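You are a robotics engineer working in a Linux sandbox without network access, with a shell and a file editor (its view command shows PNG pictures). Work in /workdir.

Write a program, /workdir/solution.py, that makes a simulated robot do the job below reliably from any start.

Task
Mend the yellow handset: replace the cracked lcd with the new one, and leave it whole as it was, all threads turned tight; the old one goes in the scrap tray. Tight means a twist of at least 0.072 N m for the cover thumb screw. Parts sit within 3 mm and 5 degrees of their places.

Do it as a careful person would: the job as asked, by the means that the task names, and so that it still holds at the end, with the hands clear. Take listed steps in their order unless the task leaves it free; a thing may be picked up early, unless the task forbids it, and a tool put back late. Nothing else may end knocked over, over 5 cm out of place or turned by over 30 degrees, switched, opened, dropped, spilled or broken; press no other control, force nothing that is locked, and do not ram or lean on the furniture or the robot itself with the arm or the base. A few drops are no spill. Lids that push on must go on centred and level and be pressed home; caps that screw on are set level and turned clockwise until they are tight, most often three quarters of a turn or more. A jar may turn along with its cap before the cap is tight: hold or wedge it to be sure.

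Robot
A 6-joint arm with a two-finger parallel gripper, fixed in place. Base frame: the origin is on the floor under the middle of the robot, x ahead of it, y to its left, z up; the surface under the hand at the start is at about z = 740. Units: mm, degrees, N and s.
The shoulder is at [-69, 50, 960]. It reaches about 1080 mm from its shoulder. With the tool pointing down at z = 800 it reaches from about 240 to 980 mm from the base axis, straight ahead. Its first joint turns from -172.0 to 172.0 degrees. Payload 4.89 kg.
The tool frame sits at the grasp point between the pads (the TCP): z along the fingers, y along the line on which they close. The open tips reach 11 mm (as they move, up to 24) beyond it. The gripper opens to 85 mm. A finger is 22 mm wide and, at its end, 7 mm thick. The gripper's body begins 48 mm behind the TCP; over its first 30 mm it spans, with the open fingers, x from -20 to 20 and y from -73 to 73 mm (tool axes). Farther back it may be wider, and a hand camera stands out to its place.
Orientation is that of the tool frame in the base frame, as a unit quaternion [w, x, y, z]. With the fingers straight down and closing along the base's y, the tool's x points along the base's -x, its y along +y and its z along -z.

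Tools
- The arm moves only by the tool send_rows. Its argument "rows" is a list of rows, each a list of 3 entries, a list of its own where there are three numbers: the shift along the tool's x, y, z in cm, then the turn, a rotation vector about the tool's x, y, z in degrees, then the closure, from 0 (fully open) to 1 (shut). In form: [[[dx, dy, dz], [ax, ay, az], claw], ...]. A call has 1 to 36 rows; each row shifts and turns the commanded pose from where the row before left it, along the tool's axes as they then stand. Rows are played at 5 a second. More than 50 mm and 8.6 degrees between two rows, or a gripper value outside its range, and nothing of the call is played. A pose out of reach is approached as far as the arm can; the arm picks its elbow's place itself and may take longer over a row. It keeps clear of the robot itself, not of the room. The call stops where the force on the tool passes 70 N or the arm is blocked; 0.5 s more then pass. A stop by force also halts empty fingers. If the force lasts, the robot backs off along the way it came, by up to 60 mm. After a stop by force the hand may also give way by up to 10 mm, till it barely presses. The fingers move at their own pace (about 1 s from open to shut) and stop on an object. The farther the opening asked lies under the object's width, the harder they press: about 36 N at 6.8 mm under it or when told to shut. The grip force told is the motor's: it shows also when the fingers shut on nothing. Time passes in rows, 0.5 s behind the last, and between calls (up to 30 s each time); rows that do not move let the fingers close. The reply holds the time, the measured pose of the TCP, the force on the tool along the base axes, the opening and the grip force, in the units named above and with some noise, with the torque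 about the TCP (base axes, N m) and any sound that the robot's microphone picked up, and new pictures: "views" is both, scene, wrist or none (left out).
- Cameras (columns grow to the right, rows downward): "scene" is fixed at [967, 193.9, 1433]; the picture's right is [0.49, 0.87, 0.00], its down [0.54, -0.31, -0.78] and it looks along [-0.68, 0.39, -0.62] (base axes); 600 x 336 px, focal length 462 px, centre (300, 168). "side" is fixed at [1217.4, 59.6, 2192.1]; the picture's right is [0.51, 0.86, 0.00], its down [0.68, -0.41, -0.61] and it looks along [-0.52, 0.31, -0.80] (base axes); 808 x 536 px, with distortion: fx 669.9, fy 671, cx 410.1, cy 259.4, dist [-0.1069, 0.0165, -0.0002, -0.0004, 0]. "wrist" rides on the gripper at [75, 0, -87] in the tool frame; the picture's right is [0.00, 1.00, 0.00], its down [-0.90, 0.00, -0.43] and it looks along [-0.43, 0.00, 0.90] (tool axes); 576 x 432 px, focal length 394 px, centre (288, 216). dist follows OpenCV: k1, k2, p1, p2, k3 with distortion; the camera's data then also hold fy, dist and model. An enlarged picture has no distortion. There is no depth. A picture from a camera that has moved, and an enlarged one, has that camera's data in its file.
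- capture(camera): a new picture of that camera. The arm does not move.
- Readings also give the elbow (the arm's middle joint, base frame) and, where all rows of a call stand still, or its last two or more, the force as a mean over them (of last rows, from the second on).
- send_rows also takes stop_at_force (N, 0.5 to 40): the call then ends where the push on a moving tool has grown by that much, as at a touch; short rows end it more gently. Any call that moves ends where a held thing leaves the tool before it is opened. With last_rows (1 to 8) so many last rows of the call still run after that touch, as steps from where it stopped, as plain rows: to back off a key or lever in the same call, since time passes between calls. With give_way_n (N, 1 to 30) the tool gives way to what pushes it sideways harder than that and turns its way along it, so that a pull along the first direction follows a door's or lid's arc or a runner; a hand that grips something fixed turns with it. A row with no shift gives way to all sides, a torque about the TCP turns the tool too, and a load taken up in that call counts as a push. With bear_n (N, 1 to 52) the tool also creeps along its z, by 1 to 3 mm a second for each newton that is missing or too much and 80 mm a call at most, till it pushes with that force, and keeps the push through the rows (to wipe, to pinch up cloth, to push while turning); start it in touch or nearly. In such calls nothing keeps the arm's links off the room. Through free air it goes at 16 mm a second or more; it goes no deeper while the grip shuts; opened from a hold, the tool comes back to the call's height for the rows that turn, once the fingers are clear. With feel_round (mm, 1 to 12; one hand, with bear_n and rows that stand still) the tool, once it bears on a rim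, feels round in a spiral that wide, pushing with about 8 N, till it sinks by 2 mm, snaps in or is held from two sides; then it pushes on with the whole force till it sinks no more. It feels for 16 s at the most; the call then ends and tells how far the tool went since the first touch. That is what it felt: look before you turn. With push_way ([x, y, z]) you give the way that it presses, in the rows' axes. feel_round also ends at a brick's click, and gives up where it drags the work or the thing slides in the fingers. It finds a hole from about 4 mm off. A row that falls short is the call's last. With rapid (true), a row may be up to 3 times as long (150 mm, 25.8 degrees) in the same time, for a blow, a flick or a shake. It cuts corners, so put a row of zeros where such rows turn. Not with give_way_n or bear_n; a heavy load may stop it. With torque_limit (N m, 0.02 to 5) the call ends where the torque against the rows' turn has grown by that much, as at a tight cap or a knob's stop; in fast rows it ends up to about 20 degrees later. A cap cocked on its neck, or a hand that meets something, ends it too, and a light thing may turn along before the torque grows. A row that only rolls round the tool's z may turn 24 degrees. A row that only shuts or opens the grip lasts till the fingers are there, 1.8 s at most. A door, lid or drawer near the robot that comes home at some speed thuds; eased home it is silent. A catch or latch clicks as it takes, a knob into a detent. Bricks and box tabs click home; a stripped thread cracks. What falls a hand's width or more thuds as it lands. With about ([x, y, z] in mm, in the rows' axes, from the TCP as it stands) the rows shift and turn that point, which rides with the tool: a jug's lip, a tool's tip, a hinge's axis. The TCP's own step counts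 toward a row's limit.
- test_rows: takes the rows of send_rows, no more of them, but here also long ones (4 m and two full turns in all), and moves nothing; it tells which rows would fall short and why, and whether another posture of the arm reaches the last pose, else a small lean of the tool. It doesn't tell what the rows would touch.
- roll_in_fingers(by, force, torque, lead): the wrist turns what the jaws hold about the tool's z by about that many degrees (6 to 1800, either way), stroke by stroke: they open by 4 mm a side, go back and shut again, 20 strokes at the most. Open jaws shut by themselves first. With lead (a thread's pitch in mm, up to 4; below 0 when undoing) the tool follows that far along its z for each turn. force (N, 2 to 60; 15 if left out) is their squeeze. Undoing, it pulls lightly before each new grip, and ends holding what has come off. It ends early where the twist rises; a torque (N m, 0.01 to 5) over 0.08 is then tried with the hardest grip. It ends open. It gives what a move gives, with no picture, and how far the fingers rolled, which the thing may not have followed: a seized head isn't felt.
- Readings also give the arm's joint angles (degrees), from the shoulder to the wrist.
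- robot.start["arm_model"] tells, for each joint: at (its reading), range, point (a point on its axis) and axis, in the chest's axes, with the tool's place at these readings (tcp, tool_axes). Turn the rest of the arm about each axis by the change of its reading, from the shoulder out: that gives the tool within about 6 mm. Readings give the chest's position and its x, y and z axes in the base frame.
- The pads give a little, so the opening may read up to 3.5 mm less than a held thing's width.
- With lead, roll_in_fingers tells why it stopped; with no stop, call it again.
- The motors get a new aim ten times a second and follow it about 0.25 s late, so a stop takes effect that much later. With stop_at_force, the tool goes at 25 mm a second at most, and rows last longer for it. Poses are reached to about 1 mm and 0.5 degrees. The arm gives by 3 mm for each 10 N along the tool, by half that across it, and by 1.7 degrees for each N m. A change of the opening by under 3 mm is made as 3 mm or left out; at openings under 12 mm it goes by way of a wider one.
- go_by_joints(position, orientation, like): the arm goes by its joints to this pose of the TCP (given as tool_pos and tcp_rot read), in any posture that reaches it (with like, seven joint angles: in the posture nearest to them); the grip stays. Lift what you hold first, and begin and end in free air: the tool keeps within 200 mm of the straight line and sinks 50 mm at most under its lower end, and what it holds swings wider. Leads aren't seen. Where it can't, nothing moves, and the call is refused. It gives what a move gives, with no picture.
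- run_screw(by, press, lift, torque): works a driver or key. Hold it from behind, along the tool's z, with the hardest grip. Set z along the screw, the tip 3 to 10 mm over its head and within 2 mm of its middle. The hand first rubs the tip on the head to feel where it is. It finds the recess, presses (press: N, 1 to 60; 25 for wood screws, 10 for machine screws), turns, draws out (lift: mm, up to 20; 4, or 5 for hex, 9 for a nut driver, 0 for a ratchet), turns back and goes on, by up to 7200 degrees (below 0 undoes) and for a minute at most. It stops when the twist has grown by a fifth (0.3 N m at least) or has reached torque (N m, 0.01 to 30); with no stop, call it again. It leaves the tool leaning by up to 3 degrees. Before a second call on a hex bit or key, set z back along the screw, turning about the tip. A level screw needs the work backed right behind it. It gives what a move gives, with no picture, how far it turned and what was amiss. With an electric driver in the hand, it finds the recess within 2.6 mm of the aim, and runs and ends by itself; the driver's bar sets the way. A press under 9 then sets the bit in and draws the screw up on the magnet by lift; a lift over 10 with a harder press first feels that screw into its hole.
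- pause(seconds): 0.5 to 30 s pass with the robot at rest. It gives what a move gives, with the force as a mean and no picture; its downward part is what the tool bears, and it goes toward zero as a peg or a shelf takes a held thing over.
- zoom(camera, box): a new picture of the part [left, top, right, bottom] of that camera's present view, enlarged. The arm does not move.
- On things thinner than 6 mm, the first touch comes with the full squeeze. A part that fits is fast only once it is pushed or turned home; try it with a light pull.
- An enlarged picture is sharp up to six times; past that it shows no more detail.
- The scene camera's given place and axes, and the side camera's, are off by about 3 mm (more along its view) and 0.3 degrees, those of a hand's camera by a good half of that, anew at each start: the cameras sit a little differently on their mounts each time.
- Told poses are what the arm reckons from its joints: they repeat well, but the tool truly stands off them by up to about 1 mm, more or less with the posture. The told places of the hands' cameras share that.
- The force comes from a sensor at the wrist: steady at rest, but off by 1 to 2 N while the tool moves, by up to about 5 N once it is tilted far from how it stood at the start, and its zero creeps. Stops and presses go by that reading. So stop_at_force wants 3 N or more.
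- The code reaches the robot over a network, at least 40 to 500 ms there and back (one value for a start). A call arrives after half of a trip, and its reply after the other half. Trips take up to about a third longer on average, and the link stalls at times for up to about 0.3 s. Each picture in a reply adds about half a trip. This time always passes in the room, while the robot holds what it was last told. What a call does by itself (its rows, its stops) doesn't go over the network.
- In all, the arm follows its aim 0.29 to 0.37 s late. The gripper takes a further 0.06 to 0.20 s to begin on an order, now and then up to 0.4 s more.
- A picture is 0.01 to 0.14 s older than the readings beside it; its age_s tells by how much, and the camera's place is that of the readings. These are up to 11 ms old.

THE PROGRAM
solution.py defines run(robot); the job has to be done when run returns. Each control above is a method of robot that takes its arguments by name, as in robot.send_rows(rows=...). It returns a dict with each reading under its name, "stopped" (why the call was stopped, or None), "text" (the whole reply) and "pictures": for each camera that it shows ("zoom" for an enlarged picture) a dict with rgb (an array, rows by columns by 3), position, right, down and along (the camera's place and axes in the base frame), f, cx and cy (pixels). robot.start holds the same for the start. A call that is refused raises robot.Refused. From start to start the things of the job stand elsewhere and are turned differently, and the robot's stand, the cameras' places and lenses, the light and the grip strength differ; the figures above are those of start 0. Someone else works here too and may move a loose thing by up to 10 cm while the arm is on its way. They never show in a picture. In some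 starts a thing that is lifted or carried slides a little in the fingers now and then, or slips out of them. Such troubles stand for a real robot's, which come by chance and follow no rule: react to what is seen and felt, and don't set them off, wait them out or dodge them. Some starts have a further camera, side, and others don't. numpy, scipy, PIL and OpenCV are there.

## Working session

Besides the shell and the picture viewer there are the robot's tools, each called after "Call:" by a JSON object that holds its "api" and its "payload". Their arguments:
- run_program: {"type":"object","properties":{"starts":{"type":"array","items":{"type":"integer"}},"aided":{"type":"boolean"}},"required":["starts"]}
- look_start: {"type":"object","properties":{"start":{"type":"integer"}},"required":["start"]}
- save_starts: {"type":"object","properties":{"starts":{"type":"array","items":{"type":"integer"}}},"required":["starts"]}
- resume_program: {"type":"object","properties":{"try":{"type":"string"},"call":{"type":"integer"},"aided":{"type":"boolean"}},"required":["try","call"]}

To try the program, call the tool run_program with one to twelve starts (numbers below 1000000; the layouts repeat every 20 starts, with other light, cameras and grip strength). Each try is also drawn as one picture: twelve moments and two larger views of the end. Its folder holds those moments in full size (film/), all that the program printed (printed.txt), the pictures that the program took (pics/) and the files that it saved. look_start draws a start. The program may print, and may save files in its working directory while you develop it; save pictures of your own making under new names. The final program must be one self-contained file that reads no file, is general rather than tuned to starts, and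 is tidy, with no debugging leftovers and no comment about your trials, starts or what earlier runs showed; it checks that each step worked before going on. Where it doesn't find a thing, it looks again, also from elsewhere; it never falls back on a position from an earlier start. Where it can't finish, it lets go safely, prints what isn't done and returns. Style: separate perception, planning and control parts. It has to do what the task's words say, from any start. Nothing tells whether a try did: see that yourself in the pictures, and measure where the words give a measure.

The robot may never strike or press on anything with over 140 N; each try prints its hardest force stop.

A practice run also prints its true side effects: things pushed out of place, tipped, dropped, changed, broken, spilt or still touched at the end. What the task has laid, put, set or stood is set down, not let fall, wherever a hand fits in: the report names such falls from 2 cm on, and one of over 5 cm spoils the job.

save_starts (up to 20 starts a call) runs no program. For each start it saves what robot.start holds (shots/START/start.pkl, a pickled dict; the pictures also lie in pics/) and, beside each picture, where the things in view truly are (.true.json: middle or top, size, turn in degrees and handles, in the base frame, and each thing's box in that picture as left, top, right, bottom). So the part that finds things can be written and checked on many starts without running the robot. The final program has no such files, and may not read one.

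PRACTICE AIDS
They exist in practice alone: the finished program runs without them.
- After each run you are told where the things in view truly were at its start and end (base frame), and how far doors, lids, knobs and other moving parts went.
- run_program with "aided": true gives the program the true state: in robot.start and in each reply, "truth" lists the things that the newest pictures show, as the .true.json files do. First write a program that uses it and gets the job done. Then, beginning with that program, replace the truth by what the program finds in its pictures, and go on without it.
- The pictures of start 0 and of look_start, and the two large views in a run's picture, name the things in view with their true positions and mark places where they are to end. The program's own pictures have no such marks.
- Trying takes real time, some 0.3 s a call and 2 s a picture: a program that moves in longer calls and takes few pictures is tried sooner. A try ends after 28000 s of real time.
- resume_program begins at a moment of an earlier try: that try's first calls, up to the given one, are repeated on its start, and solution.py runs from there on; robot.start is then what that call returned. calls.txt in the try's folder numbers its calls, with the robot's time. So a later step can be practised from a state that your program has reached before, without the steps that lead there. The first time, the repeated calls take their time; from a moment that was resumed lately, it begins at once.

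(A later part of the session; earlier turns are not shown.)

```bash
cd /workdir && ls && cat dev/base.py && cat dev/e1.py && ls runs && cat dev/mont.py
```

```text
dev
pics
runs
shots
solution.py
start0
import numpy as np, cv2, pickle
from scipy.spatial.transform import Rotation as Rot

def quat_R(q): return Rot.from_quat([q[1],q[2],q[3],q[0]]).as_matrix()
def R_quat(R):
    q=Rot.from_matrix(R).as_quat(); return [float(q[3]),float(q[0]),float(q[1]),float(q[2])]
def Rz(a): return Rot.from_euler('z',a,degrees=True).as_matrix()
R0=np.diag([-1.,1,-1])
def down(yaw,pitch=0): return Rz(yaw)@R0@Rot.from_euler('y',pitch,degrees=True).as_matrix()
class Arm:
    def __init__(s,robot):
        s.r=robot; s.take(robot.start if "tool_pos" in robot.start else robot.pause(seconds=0.5)); s.claw=0.0; s.n=0; s.sync()
    def take(s,rep):
        s.rep=rep; s.p=np.array(rep['tool_pos'],float); s.R=quat_R(rep['tcp_rot']); return rep
    def sync(s): s.cp=s.p.copy(); s.cR=s.R.copy()
    def rows_to(s,p,R,step=40,astep=8,claw=None,p0=None,R0_=None):
        p0=s.cp if p0 is None else p0; Ra=s.cR if R0_ is None else R0_
        rv=Rot.from_matrix(Ra.T@R).as_rotvec(); d=np.array(p,float)-p0
        n=int(max(1,np.ceil(np.linalg.norm(d)/step),np.ceil(np.degrees(np.linalg.norm(rv))/astep)))
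        rows=[]; Rc=Ra.copy()
        for i in range(n):
            rows.append([(Rc.T@d/n/10).tolist(),np.degrees(rv/n).tolist(),s.claw if claw is None else claw])
            Rc=Rc@Rot.from_rotvec(rv/n).as_matrix()
        return rows
    def move(s,p,R=None,step=40,astep=8,claw=None,tag='',**kw):
        R=s.cR if R is None else R
        if claw is not None: s.claw=claw
        rows=s.rows_to(p,R,step,astep)
        while rows:
            rep=s.take(s.r.send_rows(rows=rows[:36],**kw)); rows=rows[36:]
            if rep['stopped']: break
        if rep['stopped']:
            d=np.array(p,float)-s.cp; u=d/max(1e-9,np.linalg.norm(d)); s.cp=s.cp+u*((s.p-s.cp)@u); s.cR=R
        else: s.cp=np.array(p,float); s.cR=R
        s.log(tag or 'move',p)
        return rep
    def log(s,tag,p=None):
        if getattr(s,"quiet",0): return
        r=s.rep
        print(f"{tag}: t={r['t']} pos={r['tool_pos']} want={None if p is None else np.round(p,1).tolist()} rerr={np.round(np.degrees(Rot.from_matrix(s.R@s.cR.T).as_rotvec()),2).tolist()} F={r['wrist_force']} T={r['torque']} gap={r['finger_gap']} ff={r['finger_force']} stop={r['stopped']}")
        extra=[l for l in r['text'].split('\n') if not l.startswith(('t:','tool_pos','tcp_rot','wrist_force','torque:','finger_','elbow','chest','joint'))]
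        if extra: print('    ',' | '.join(extra))
    def grip(s,claw,n=2,tag='grip'):
        s.claw=claw
        s.take(s.r.send_rows(rows=[[[0,0,0],[0,0,0],claw]]*n)); s.log(tag)
    def cap(s,name,cam='wrist'):
        rep=s.r.capture(camera=cam); pic=rep['pictures'][cam]; s.save(name,pic,rep); return pic
    def zoom(s,name,box,cam='wrist'):
        rep=s.r.zoom(camera=cam,box=[int(b) for b in box]); pic=rep['pictures']['zoom']; s.save(name,pic,rep); return pic
    def save(s,name,pic,rep):
        cv2.imwrite(f'x_{name}.png',pic['rgb'][:,:,::-1])
        pickle.dump({'pic':pic,'rep':{k:v for k,v in rep.items() if k!='pictures'}},open(f'x_{name}.pkl','wb'))
def proj(pic,P):
    d=np.array(P,float)-pic['position']; z=d@pic['along']
    return np.array([pic['cx']+pic['f']*(d@pic['right'])/z, pic['cy']+pic['f']*(d@pic['down'])/z])
def zoom_at(a,name,pic,P,w):
    u,v=proj(pic,P); h=w*3/4
    u=np.clip(u,w/2,576-w/2); v=np.clip(v,h/2,432-h/2)
    return a.zoom(name,[u-w/2,v-h/2,u+w/2,v+h/2])
def cl(gap): return float(np.clip(1-gap/85,0,1))

def tr(rep,names=None):
    for t in rep.get('truth',[]):
        if names is None or any(n in t['name'] for n in names): print('      TRUTH',t['name'],t.get('centre'),t.get('size'),t.get('yaw'),t.get('tilt'),t.get('foot_top_z'))
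def fine(a,p,R=None,tol=0.35,n=8):
    p=np.array(p,float); R=a.cR if R is None else R
    lg=a.log; a.log=lambda *x:None
    a.move(p,R,step=10)
    for i in range(n):
        e=p-a.p
        if np.linalg.norm(e[:2])<tol and abs(e[2])<0.5: break
        a.move(a.cp+e*0.8,R)
    a.log=lg; a.log(f'fine{i}',p)
def backproj(pic,uv,z):
    d=pic['along']+pic['right']*(uv[0]-pic['cx'])/pic['f']+pic['down']*(uv[1]-pic['cy'])/pic['f']
    return pic['position']+d*(z-pic['position'][2])/d[2]
def tip(gap): return 11.1+np.sqrt(57.5**2-(37-(85-gap)/2)**2)-44
def yaw_of(R): return np.degrees(np.arctan2(-R[1,0],-R[0,0]))
def survey(a,name,x=390,y=555,z=770):
    a.move([x+15,y,900],down(0,25.5),claw=0)
    pic=a.cap(name); tr(a.r.capture(camera='wrist'),['handset','lcd','board','batt','camera','speaker'])
    zoom_at(a,name+'a',pic,[x-33,y,z],192); zoom_at(a,name+'b',pic,[x+33,y,z],192)
def turn(a,deg,lead=0.7,per=24,**kw):
    n=int(np.ceil(abs(deg)/per)); rows=[[[0,0,lead*deg/360/n/10],[0,0,deg/n],a.claw]]*n
    j0=a.rep['joint angles'][6]
    rep=a.take(a.r.send_rows(rows=rows,**kw))
    if rep['stopped']:
        done=rep['joint angles'][6]-j0
        a.cR=down(yaw_of(a.R)); a.cp=a.cp-[0,0,lead*done/360]
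    else:
        a.cR=a.cR@Rz(deg); a.cp=a.cp-[0,0,lead*deg/360]
    return rep
def short(a,tag):
    r=a.rep; print(f"{tag}: t={r['t']} p={r['tool_pos']} j6={r['joint angles'][6]} F={r['wrist_force']} T={r['torque']} gap={r['finger_gap']} ff={r['finger_force']} {(r['stopped'] or '')[:70]} {r.get('heard','')}")
def jaws(a,gap):
    a.claw=cl(gap); a.take(a.r.send_rows(rows=[[[0,0,0],[0,0,0],a.claw]]))
def goto(a,p,yaw,pitch=0,claw=None):
    # turn the way that keeps the last joint in range
    j6=a.rep['joint angles'][6]; y0=yaw_of(a.cR)
    dj1=np.degrees(np.arctan2(p[1],p[0]-60)-np.arctan2(a.cp[1],a.cp[0]-60))
    j=(j6+dj1-(yaw-y0)+180)%360-180; d=j6+dj1-j
    if abs(d)>150: a.move((a.cp+np.array(p))/2,down(y0+d/2),claw=claw)
    a.move(p,down(yaw,pitch),claw=claw,step=48,astep=8.5)
def run(robot):
    a=Arm(robot); a.quiet=1
    T={t['name']:t for t in robot.start['truth']}
    h=T['handset back cover']; c=np.array(h['centre']); c[2]=0; yaw=h['yaw']; H=lambda x,y,z: c+Rz(yaw)@np.array([x,y,z],float)
    for i,x in enumerate([-260,0,200]):
        goto(a,H(x+75,45,1040),yaw); rep=robot.capture(camera='wrist'); a.save(f'v{i}',rep['pictures']['wrist'],rep)
        for t in rep['truth']: T[t['name']]=t
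    l=np.array(T['new lcd']['centre'])
    for i,dy in enumerate([-25,25]):
        goto(a,l+Rz(yaw)@[10,dy*2,115],yaw+dy*1.4); rep=robot.capture(camera='wrist'); pic=rep['pictures']['wrist']; a.save(f'l{i}',pic,rep)
        if i==1: zoom_at(a,'lz',pic,l,240)
    s=np.array(T['screw stand']['centre'])
    goto(a,s+Rz(yaw)@[20,0,125],yaw); a.cap('st')
    goto(a,H(0,0,880),yaw); a.zoom('c0',[96,24,480,312])
    goto(a,H(0,0,880),yaw+180); a.zoom('c1',[96,24,480,312])
    a.move(H(0,0,820),claw=cl(15)); a.move(H(0,0,812),step=10)
    a.move(H(0,0,800),step=1,stop_at_force=3); short(a,'touch')
002_start0
003_start0
004_start0
005_start0
006_start0
007_start0
008_start0
009_start0
010_start0
011_start0
012_start0
013_start0
014_start0
015_start13
015_start17
015_start2
015_start3
015_start5
015_start6
import cv2,numpy as np,sys
# mont.py out cols [opts] files...
out=sys.argv[1]; cols=int(sys.argv[2]); fs=sys.argv[3:]
flip='-f' in fs; gam='-g' in fs; half='-h' in fs; fs=[f for f in fs if f not in('-f','-g','-h')]
ims=[]
for f in fs:
    im=cv2.imread(f)
    if im is None: im=np.zeros((432,576,3),np.uint8)
    if flip: im=im[::-1,::-1].copy()
    if gam: im=(255*(im/255.)**0.6).astype(np.uint8)
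    im=cv2.resize(im,(384,288) if half else (576,432),interpolation=cv2.INTER_AREA)
    cv2.putText(im,f.split('/')[-1][:-4],(3,14),0,0.45,(0,255,255),1)
    ims.append(im)
while len(ims)%cols: ims.append(np.zeros_like(ims[0]))
cv2.imwrite(out,np.vstack([np.hstack(ims[i:i+cols]) for i in range(0,len(ims),cols)]))
```

```bash
cd /workdir && for s in 2 3 6; do echo == $s; cat runs/015_start$s/printed.txt | cut -c1-260; cat runs/015_start$s/calls.txt | cut -c1-200; done; cat shots/2/pics/*wrist*.true.json | head -c 3000; ls shots/2 shots/2/pics
```

```text
== 2
touch: t=28.7 p=[406.0, 555.0, 807.1] j6=-133.9 F=[0.1, 0.3, 0.7] T=[-0.04, -0.01, 0.01] gap=15.5 ff=0.1 stopped in row 6: the force on the tool changed by as much as was aske 
1 3.1 s send_rows
2 3.2 s capture
3 6.2 s send_rows
4 6.3 s capture
5 8.3 s send_rows
6 8.4 s capture
7 10.8 s send_rows
8 10.9 s capture
9 13.6 s send_rows
10 13.7 s capture
11 13.9 s zoom
12 15.8 s send_rows
13 16.0 s capture
14 17.4 s send_rows
15 17.6 s zoom
16 20.9 s send_rows
17 23.9 s send_rows
18 24.0 s zoom
19 25.9 s send_rows
20 26.9 s send_rows
21 28.7 s send_rows
== 3
touch: t=27.3 p=[93.1, 711.4, 807.4] j6=-66.2 F=[-0.1, 0.5, 1.1] T=[-0.05, 0.01, 0.0] gap=15.1 ff=0.1 stopped in row 6: the force on the tool changed by as much as was aske 
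1 2.5 s send_rows
2 2.6 s capture
3 4.8 s send_rows
4 4.9 s capture
5 6.8 s send_rows
6 6.9 s capture
7 9.4 s send_rows
8 9.5 s capture
9 12.2 s send_rows
10 12.3 s capture
11 12.5 s zoom
12 14.4 s send_rows
13 14.5 s capture
14 16.0 s send_rows
15 16.1 s zoom
16 19.4 s send_rows
17 22.4 s send_rows
18 22.5 s zoom
19 24.4 s send_rows
20 25.4 s send_rows
21 27.3 s send_rows
== 6
touch: t=29.8 p=[406.2, 555.4, 799.3] j6=-133.9 F=[-0.3, 0.1, 0.5] T=[0.0, -0.04, 0.02] gap=14.3 ff=0.0  
1 1.6 s send_rows
2 1.9 s capture
3 4.2 s send_rows
4 4.5 s capture
5 6.1 s send_rows
6 6.3 s capture
7 8.8 s send_rows
8 9.0 s capture
9 11.8 s send_rows
10 12.0 s capture
11 12.3 s zoom
12 14.6 s send_rows
13 14.8 s capture
14 16.4 s send_rows
15 16.6 s zoom
16 20.0 s send_rows
17 23.1 s send_rows
18 23.3 s zoom
19 25.4 s send_rows
20 26.5 s send_rows
21 29.8 s send_rows
{"time_s": 0.0, "things": [{"name": "new lcd", "centre": [582.0, 467.0, 754.0], "size": [47.0, 40.0, 5.0], "yaw": 37.0, "tilt": 22, "foot_top_z": [740.0, 768.0], "box": [383, 221, 434, 259]}, {"name": "handset chassis", "centre": [440.0, 555.0, 768.0], "size": [132.0, 56.0, 14.0], "yaw": 0.0, "tilt": 0, "foot_top_z": [761.0, 775.0], "box": [482, 33, 527, 178]}, {"name": "handset back cover", "centre": [440.0, 555.0, 778.0], "size": [132.0, 56.0, 11.0], "yaw": 0.0, "tilt": 0, "foot_top_z": [772.0, 783.0], "box": [487, 33, 576, 185]}, {"name": "handset front cover", "centre": [440.0, 555.0, 770.0], "size": [132.0, 56.0, 23.0], "yaw": 0.0, "tilt": 0, "foot_top_z": [758.0, 781.0], "box": [481, 33, 519, 174]}, {"name": "cover thumb screw", "centre": [384.0, 555.0, 784.0], "size": [15.0, 15.0, 16.0], "yaw": 0.0, "tilt": 0, "foot_top_z": [776.0, 792.0], "box": [548, 36, 574, 57]}, {"name": "cover thumb screw", "centre": [493.0, 555.0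, 784.0], "size": [15.0, 15.0, 16.0], "yaw": 0.0, "tilt": 0, "foot_top_z": [776.0, 792.0], "box": [515, 165, 537, 183]}, {"name": "scrap", "top": [640.0, 670.0, 744.0], "size": [104.0, 94.0], "yaw": 0.0}, {"name": "parts rest", "centre": [561.0, 439.0, 746.0], "size": [58.0, 80.0, 12.0], "yaw": 0.0, "tilt": 0, "foot_top_z": [740.0, 752.0], "box": [345, 194, 422, 242]}]}shots/2:
pics
start.pkl

shots/2/pics:
000_scene.json
000_scene.png
000_scene.true.json
000_side.json
000_side.png
000_side.true.json
000_wrist.json
000_wrist.png
000_wrist.true.json
```

```bash
cd /workdir && python -c "
import pickle,numpy as np
np.set_printoptions(precision=3,suppress=True)
for s in [2,3,5,6,13,17]:
    print('==',s,open(f'runs/015_start{s}/printed.txt').read()[:100])
    for n in ['v0','v1','v2','l0','l1','st','c0','c1']:
        d=pickle.load(open(f'runs/015_start{s}/x_{n}.pkl','rb')); p=d['pic']
        right=np.array(p['right']); along=np.array(p['along']); down=np.array(p['down'])
        y=right; z=0.9*along-0.43*down; z/=np.linalg.norm(z); x=np.cross(y,z)
        tcp=np.array(p['position'])-75*x+87*z
        print(n,tcp.round(1),np.degrees(np.arctan2(-x[1],-x[0])).round(1))
    print([ (t['name'],t['centre'],t['yaw']) for t in d['rep']['truth'] if 'back' in t['name']])
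"; ls runs/015_start6; cat runs/015_start6/*.json | head -50
```

```text
== 2 touch: t=28.7 p=[406.0, 555.0, 807.1] j6=-133.9 F=[0.1, 0.3, 0.7] T=[-0.04, -0.01, 0.01] gap=15.5 ff
v0 [ 254.5  600.6 1039.8] -0.1
v1 [ 513.6  600.9 1040.8] -0.1
v2 [ 679.5  600.2 1040.4] -0.1
l0 [557.2 417.4 869.2] -35.3
l1 [557.5 518.1 868.5] 34.9
st [424.7 670.7 870.7] -0.1
c0 [404.9 555.8 878.9] -0.1
c1 [405.3 556.1 879. ] -179.9
[('handset back cover', [440.0, 555.0, 778.0], 0.0)]
== 3 touch: t=27.3 p=[93.1, 711.4, 807.4] j6=-66.2 F=[-0.1, 0.5, 1.1] T=[-0.05, 0.01, 0.0] gap=15.1 ff=0.
v0 [ -24.5  858.5 1039.3] -37.5
v1 [ 181.7  699.9 1039.1] -37.5
v2 [ 340.5  578.1 1038. ] -37.4
l0 [  8.4 532.4 854.9] -72.3
l1 [ 70.  611.9 854.9] -2.4
st [179.9 790.  869.8] -37.3
c0 [ 94.1 710.4 878.5] -37.3
c1 [ 94.4 710.6 879. ] 142.8
[('handset back cover', [103.0, 753.0, 778.0], -45.0)]
== 5 touch: t=28.4 p=[439.6, 505.0, 807.6] j6=-139.2 F=[-0.2, -0.6, 1.4] T=[0.08, 0.0, 0.02] gap=14.4 ff=
v0 [ 255.8  551.1 1040.3] -0.1
v1 [ 515.7  550.9 1040.5] -0.1
v2 [ 715.7  550.8 1040.8] -0.1
l0 [603.  462.7 859.2] -34.8
l1 [602.  563.  859.7] 35.0
st [460.2 620.7 871.9] -0.2
c0 [440.7 505.7 880.3] -0.1
c1 [441.1 506.  880.3] -179.9
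[('handset back cover', [440.0, 505.0, 778.0], 0.0)]
== 6 touch: t=29.8 p=[406.2, 555.4, 799.3] j6=-133.9 F=[-0.3, 0.1, 0.5] T=[0.0, -0.04, 0.02] gap=14.3 ff=
v0 [ 304.   599.6 1040.6] -0.0
v1 [ 563.7  599.4 1040.7] 0.0
v2 [ 679.4  598.5 1040.1] -0.0
l0 [614.4 418.4 866.8] -34.9
l1 [614.7 518.3 866.4] 35.1
st [424.2 669.7 871.2] 0.0
c0 [404.9 554.4 879.6] 0.0
c1 [405.3 554.3 880. ] -179.8
[('handset back cover', [490.0, 555.0, 778.0], 0.0)]
== 13 touch: t=29.6 p=[439.6, 505.6, 807.1] j6=-139.2 F=[0.3, 0.4, 0.8] T=[-0.05, 0.03, 0.02] gap=15.4 ff=
v0 [ 253.6  550.8 1041.1] 0.0
v1 [ 514.   550.1 1040.7] -0.0
v2 [ 713.7  550.8 1040.9] -0.0
l0 [464.5 397.2 864. ] -34.9
l1 [465.1 496.8 863.9] 34.9
st [458.8 621.6 871.7] -0.2
c0 [438.7 506.3 880.7] -0.2
c1 [439.  506.4 880.3] -179.9
[('handset back cover', [440.0, 505.0, 778.0], 0.0)]
== 17 touch: t=26.1 p=[389.3, 555.4, 807.8] j6=-132.8 F=[-0.1, -0.5, 0.6] T=[0.08, -0.02, 0.0] gap=15.0 ff
v0 [ 204.3  599.2 1040.1] -0.1
v1 [ 464.7  599.1 1040.3] -0.1
v2 [ 664.7  598.8 1040.2] -0.1
l0 [436.7 622.1 867.6] -34.9
l1 [436.2 721.6 867.1] 35.1
st [439.9 694.4 871.1] 0.2
c0 [389.9 554.3 880.3] 0.2
c1 [389.7 554.3 879.9] -179.8
[('handset back cover', [390.0, 555.0, 778.0], 0.0)]
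calls.txt
film
film.png
pics
printed.txt
solution.py
x_c0.pkl
x_c0.png
x_c1.pkl
x_c1.png
x_l0.pkl
x_l0.png
x_l1.pkl
x_l1.png
x_lz.pkl
x_lz.png
x_st.pkl
x_st.png
x_v0.pkl
x_v0.png
x_v1.pkl
x_v1.png
x_v2.pkl
x_v2.pngcat: 'runs/015_start6/*.json': No such file or directory
```

```bash
cd /workdir && python dev/mont.py pics/m1.png 3 -f runs/015_start{2,13,17}/x_v{0,1,2}.png && python dev/mont.py pics/m2.png 3 -f runs/015_start{2,3,5,6,13,17}/x_lz.png runs/015_start{2,5,13}/x_l0.png
```

```text
(no output)
```

View /workdir/pics/m1.png

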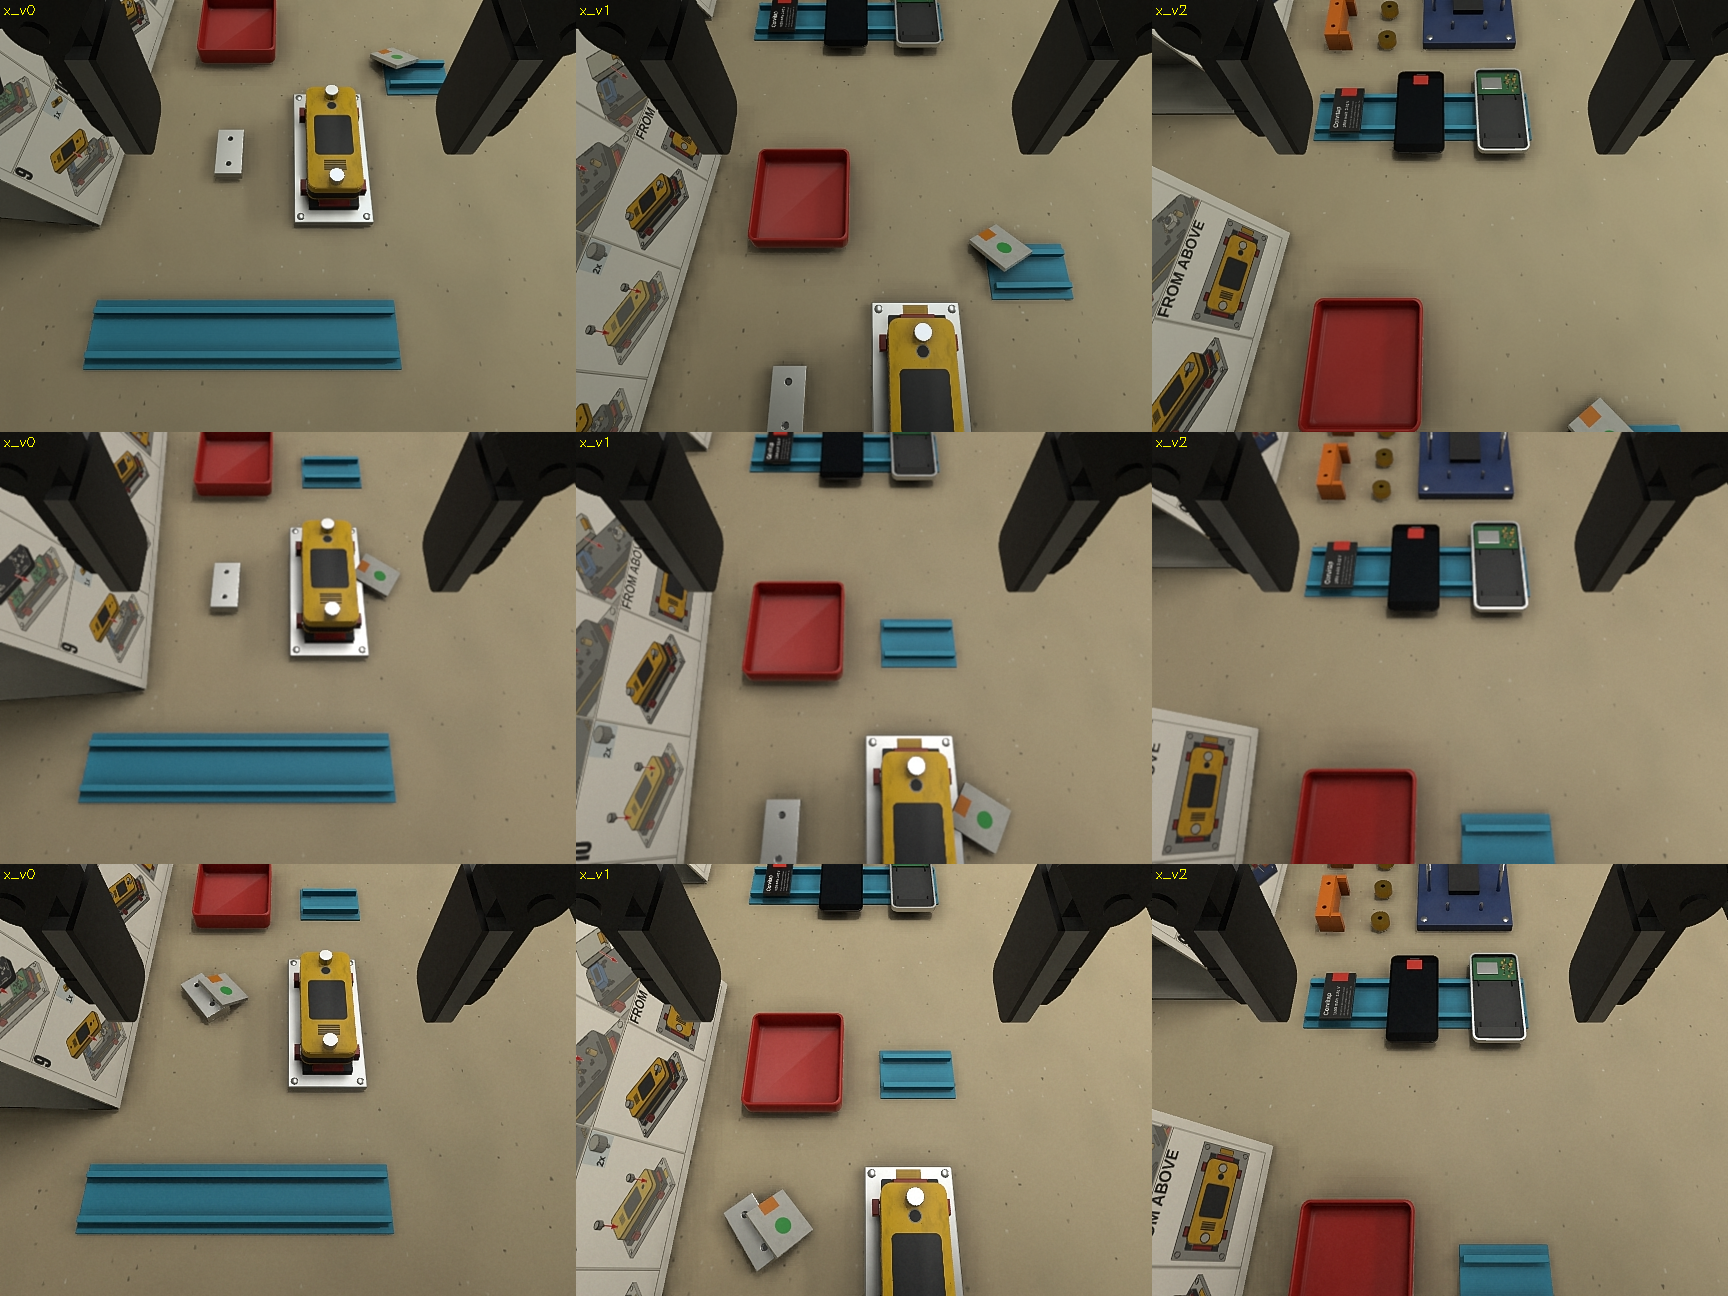

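View /workdir/pics/m2.png

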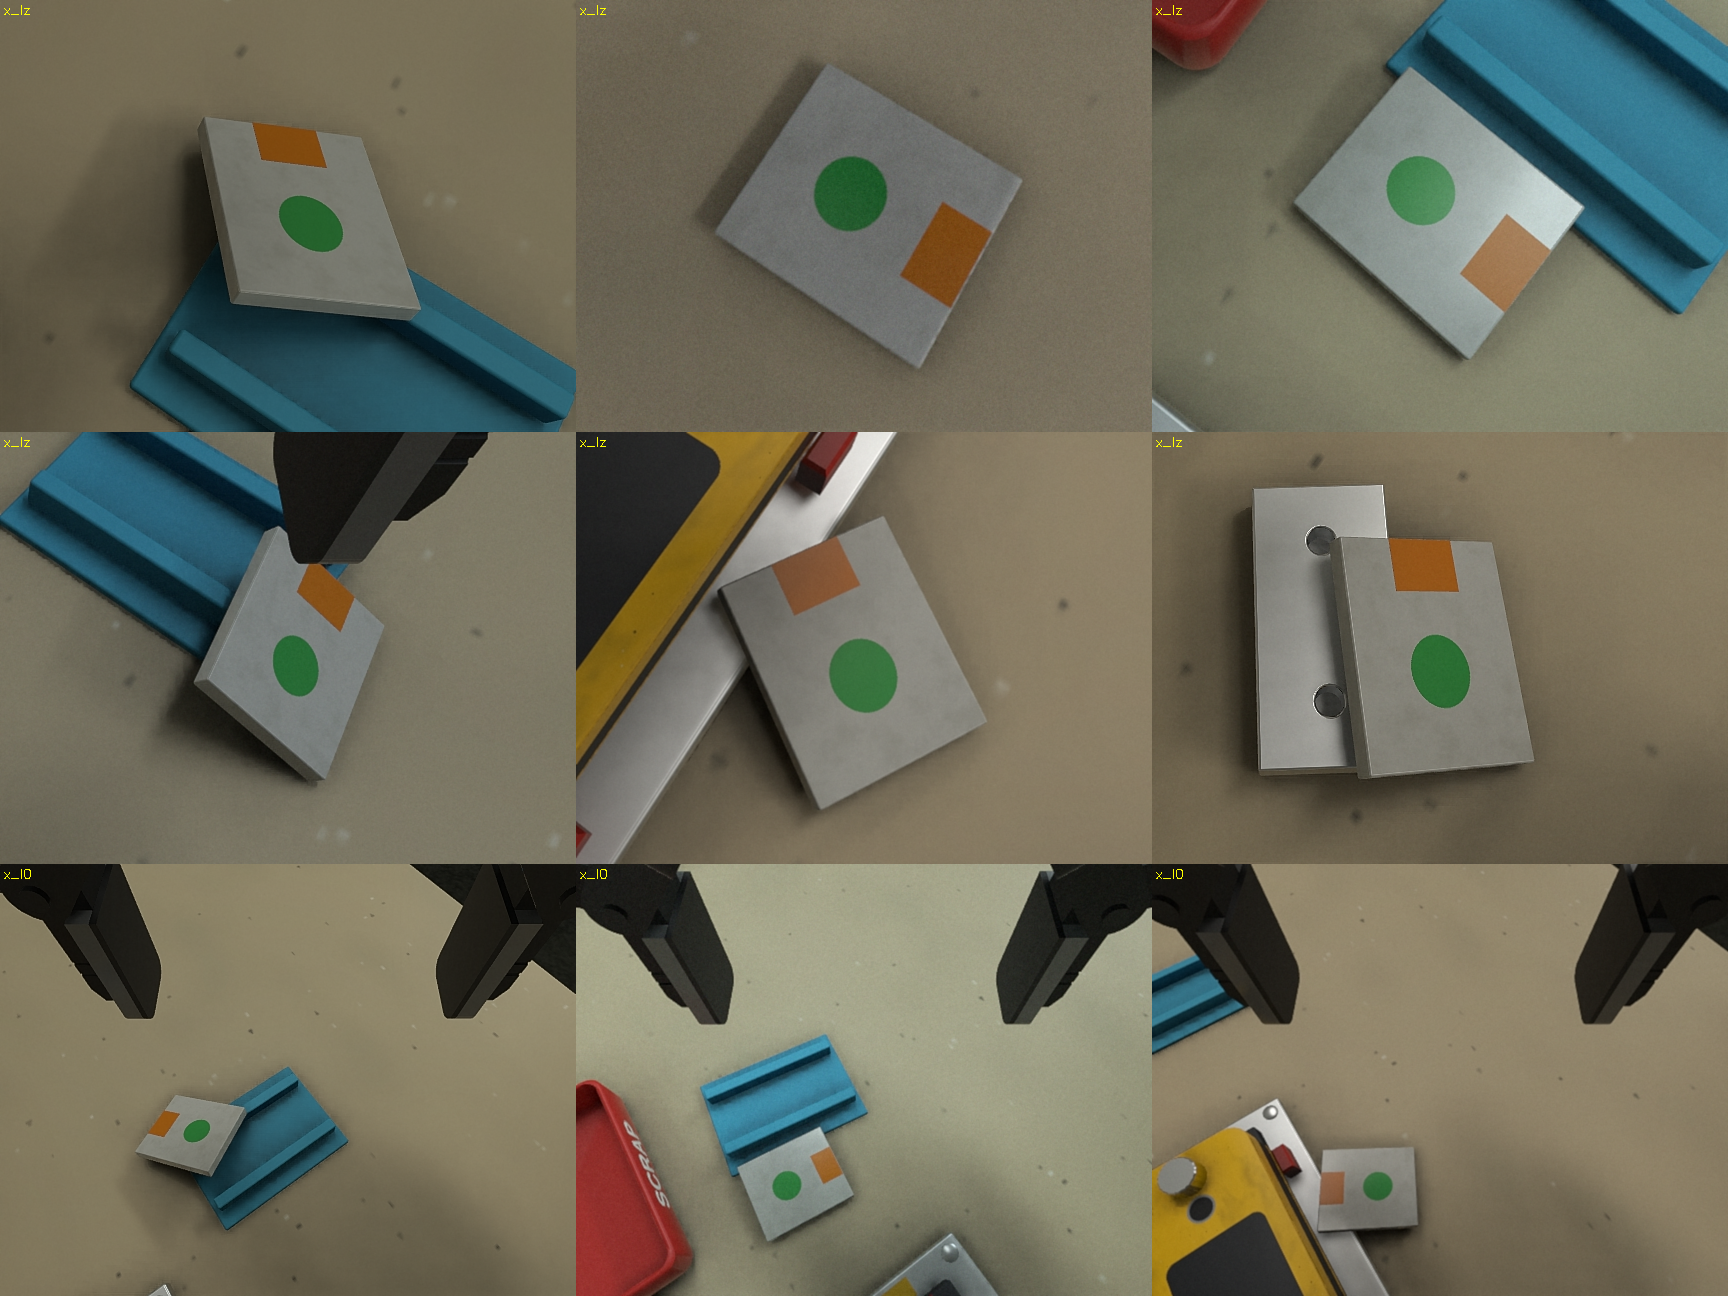

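```bash
cd /workdir && python dev/mont.py pics/m1.png 3 -f runs/015_start17/x_c0.png runs/015_start5/x_c1.png runs/009_start0/x_cover_held.png runs/009_start0/x_cover_rest.png runs/010_start0/x_ch.png runs/010_start0/x_chassis_held.png runs/010_start0/x_chassis_rest.png runs/010_start0/x_bd.png runs/011_start0/x_board_held.png runs/011_start0/x_board_rest.png runs/011_start0/x_lcd.png runs/011_start0/x_pocket.png
```

```text
(no output)
```

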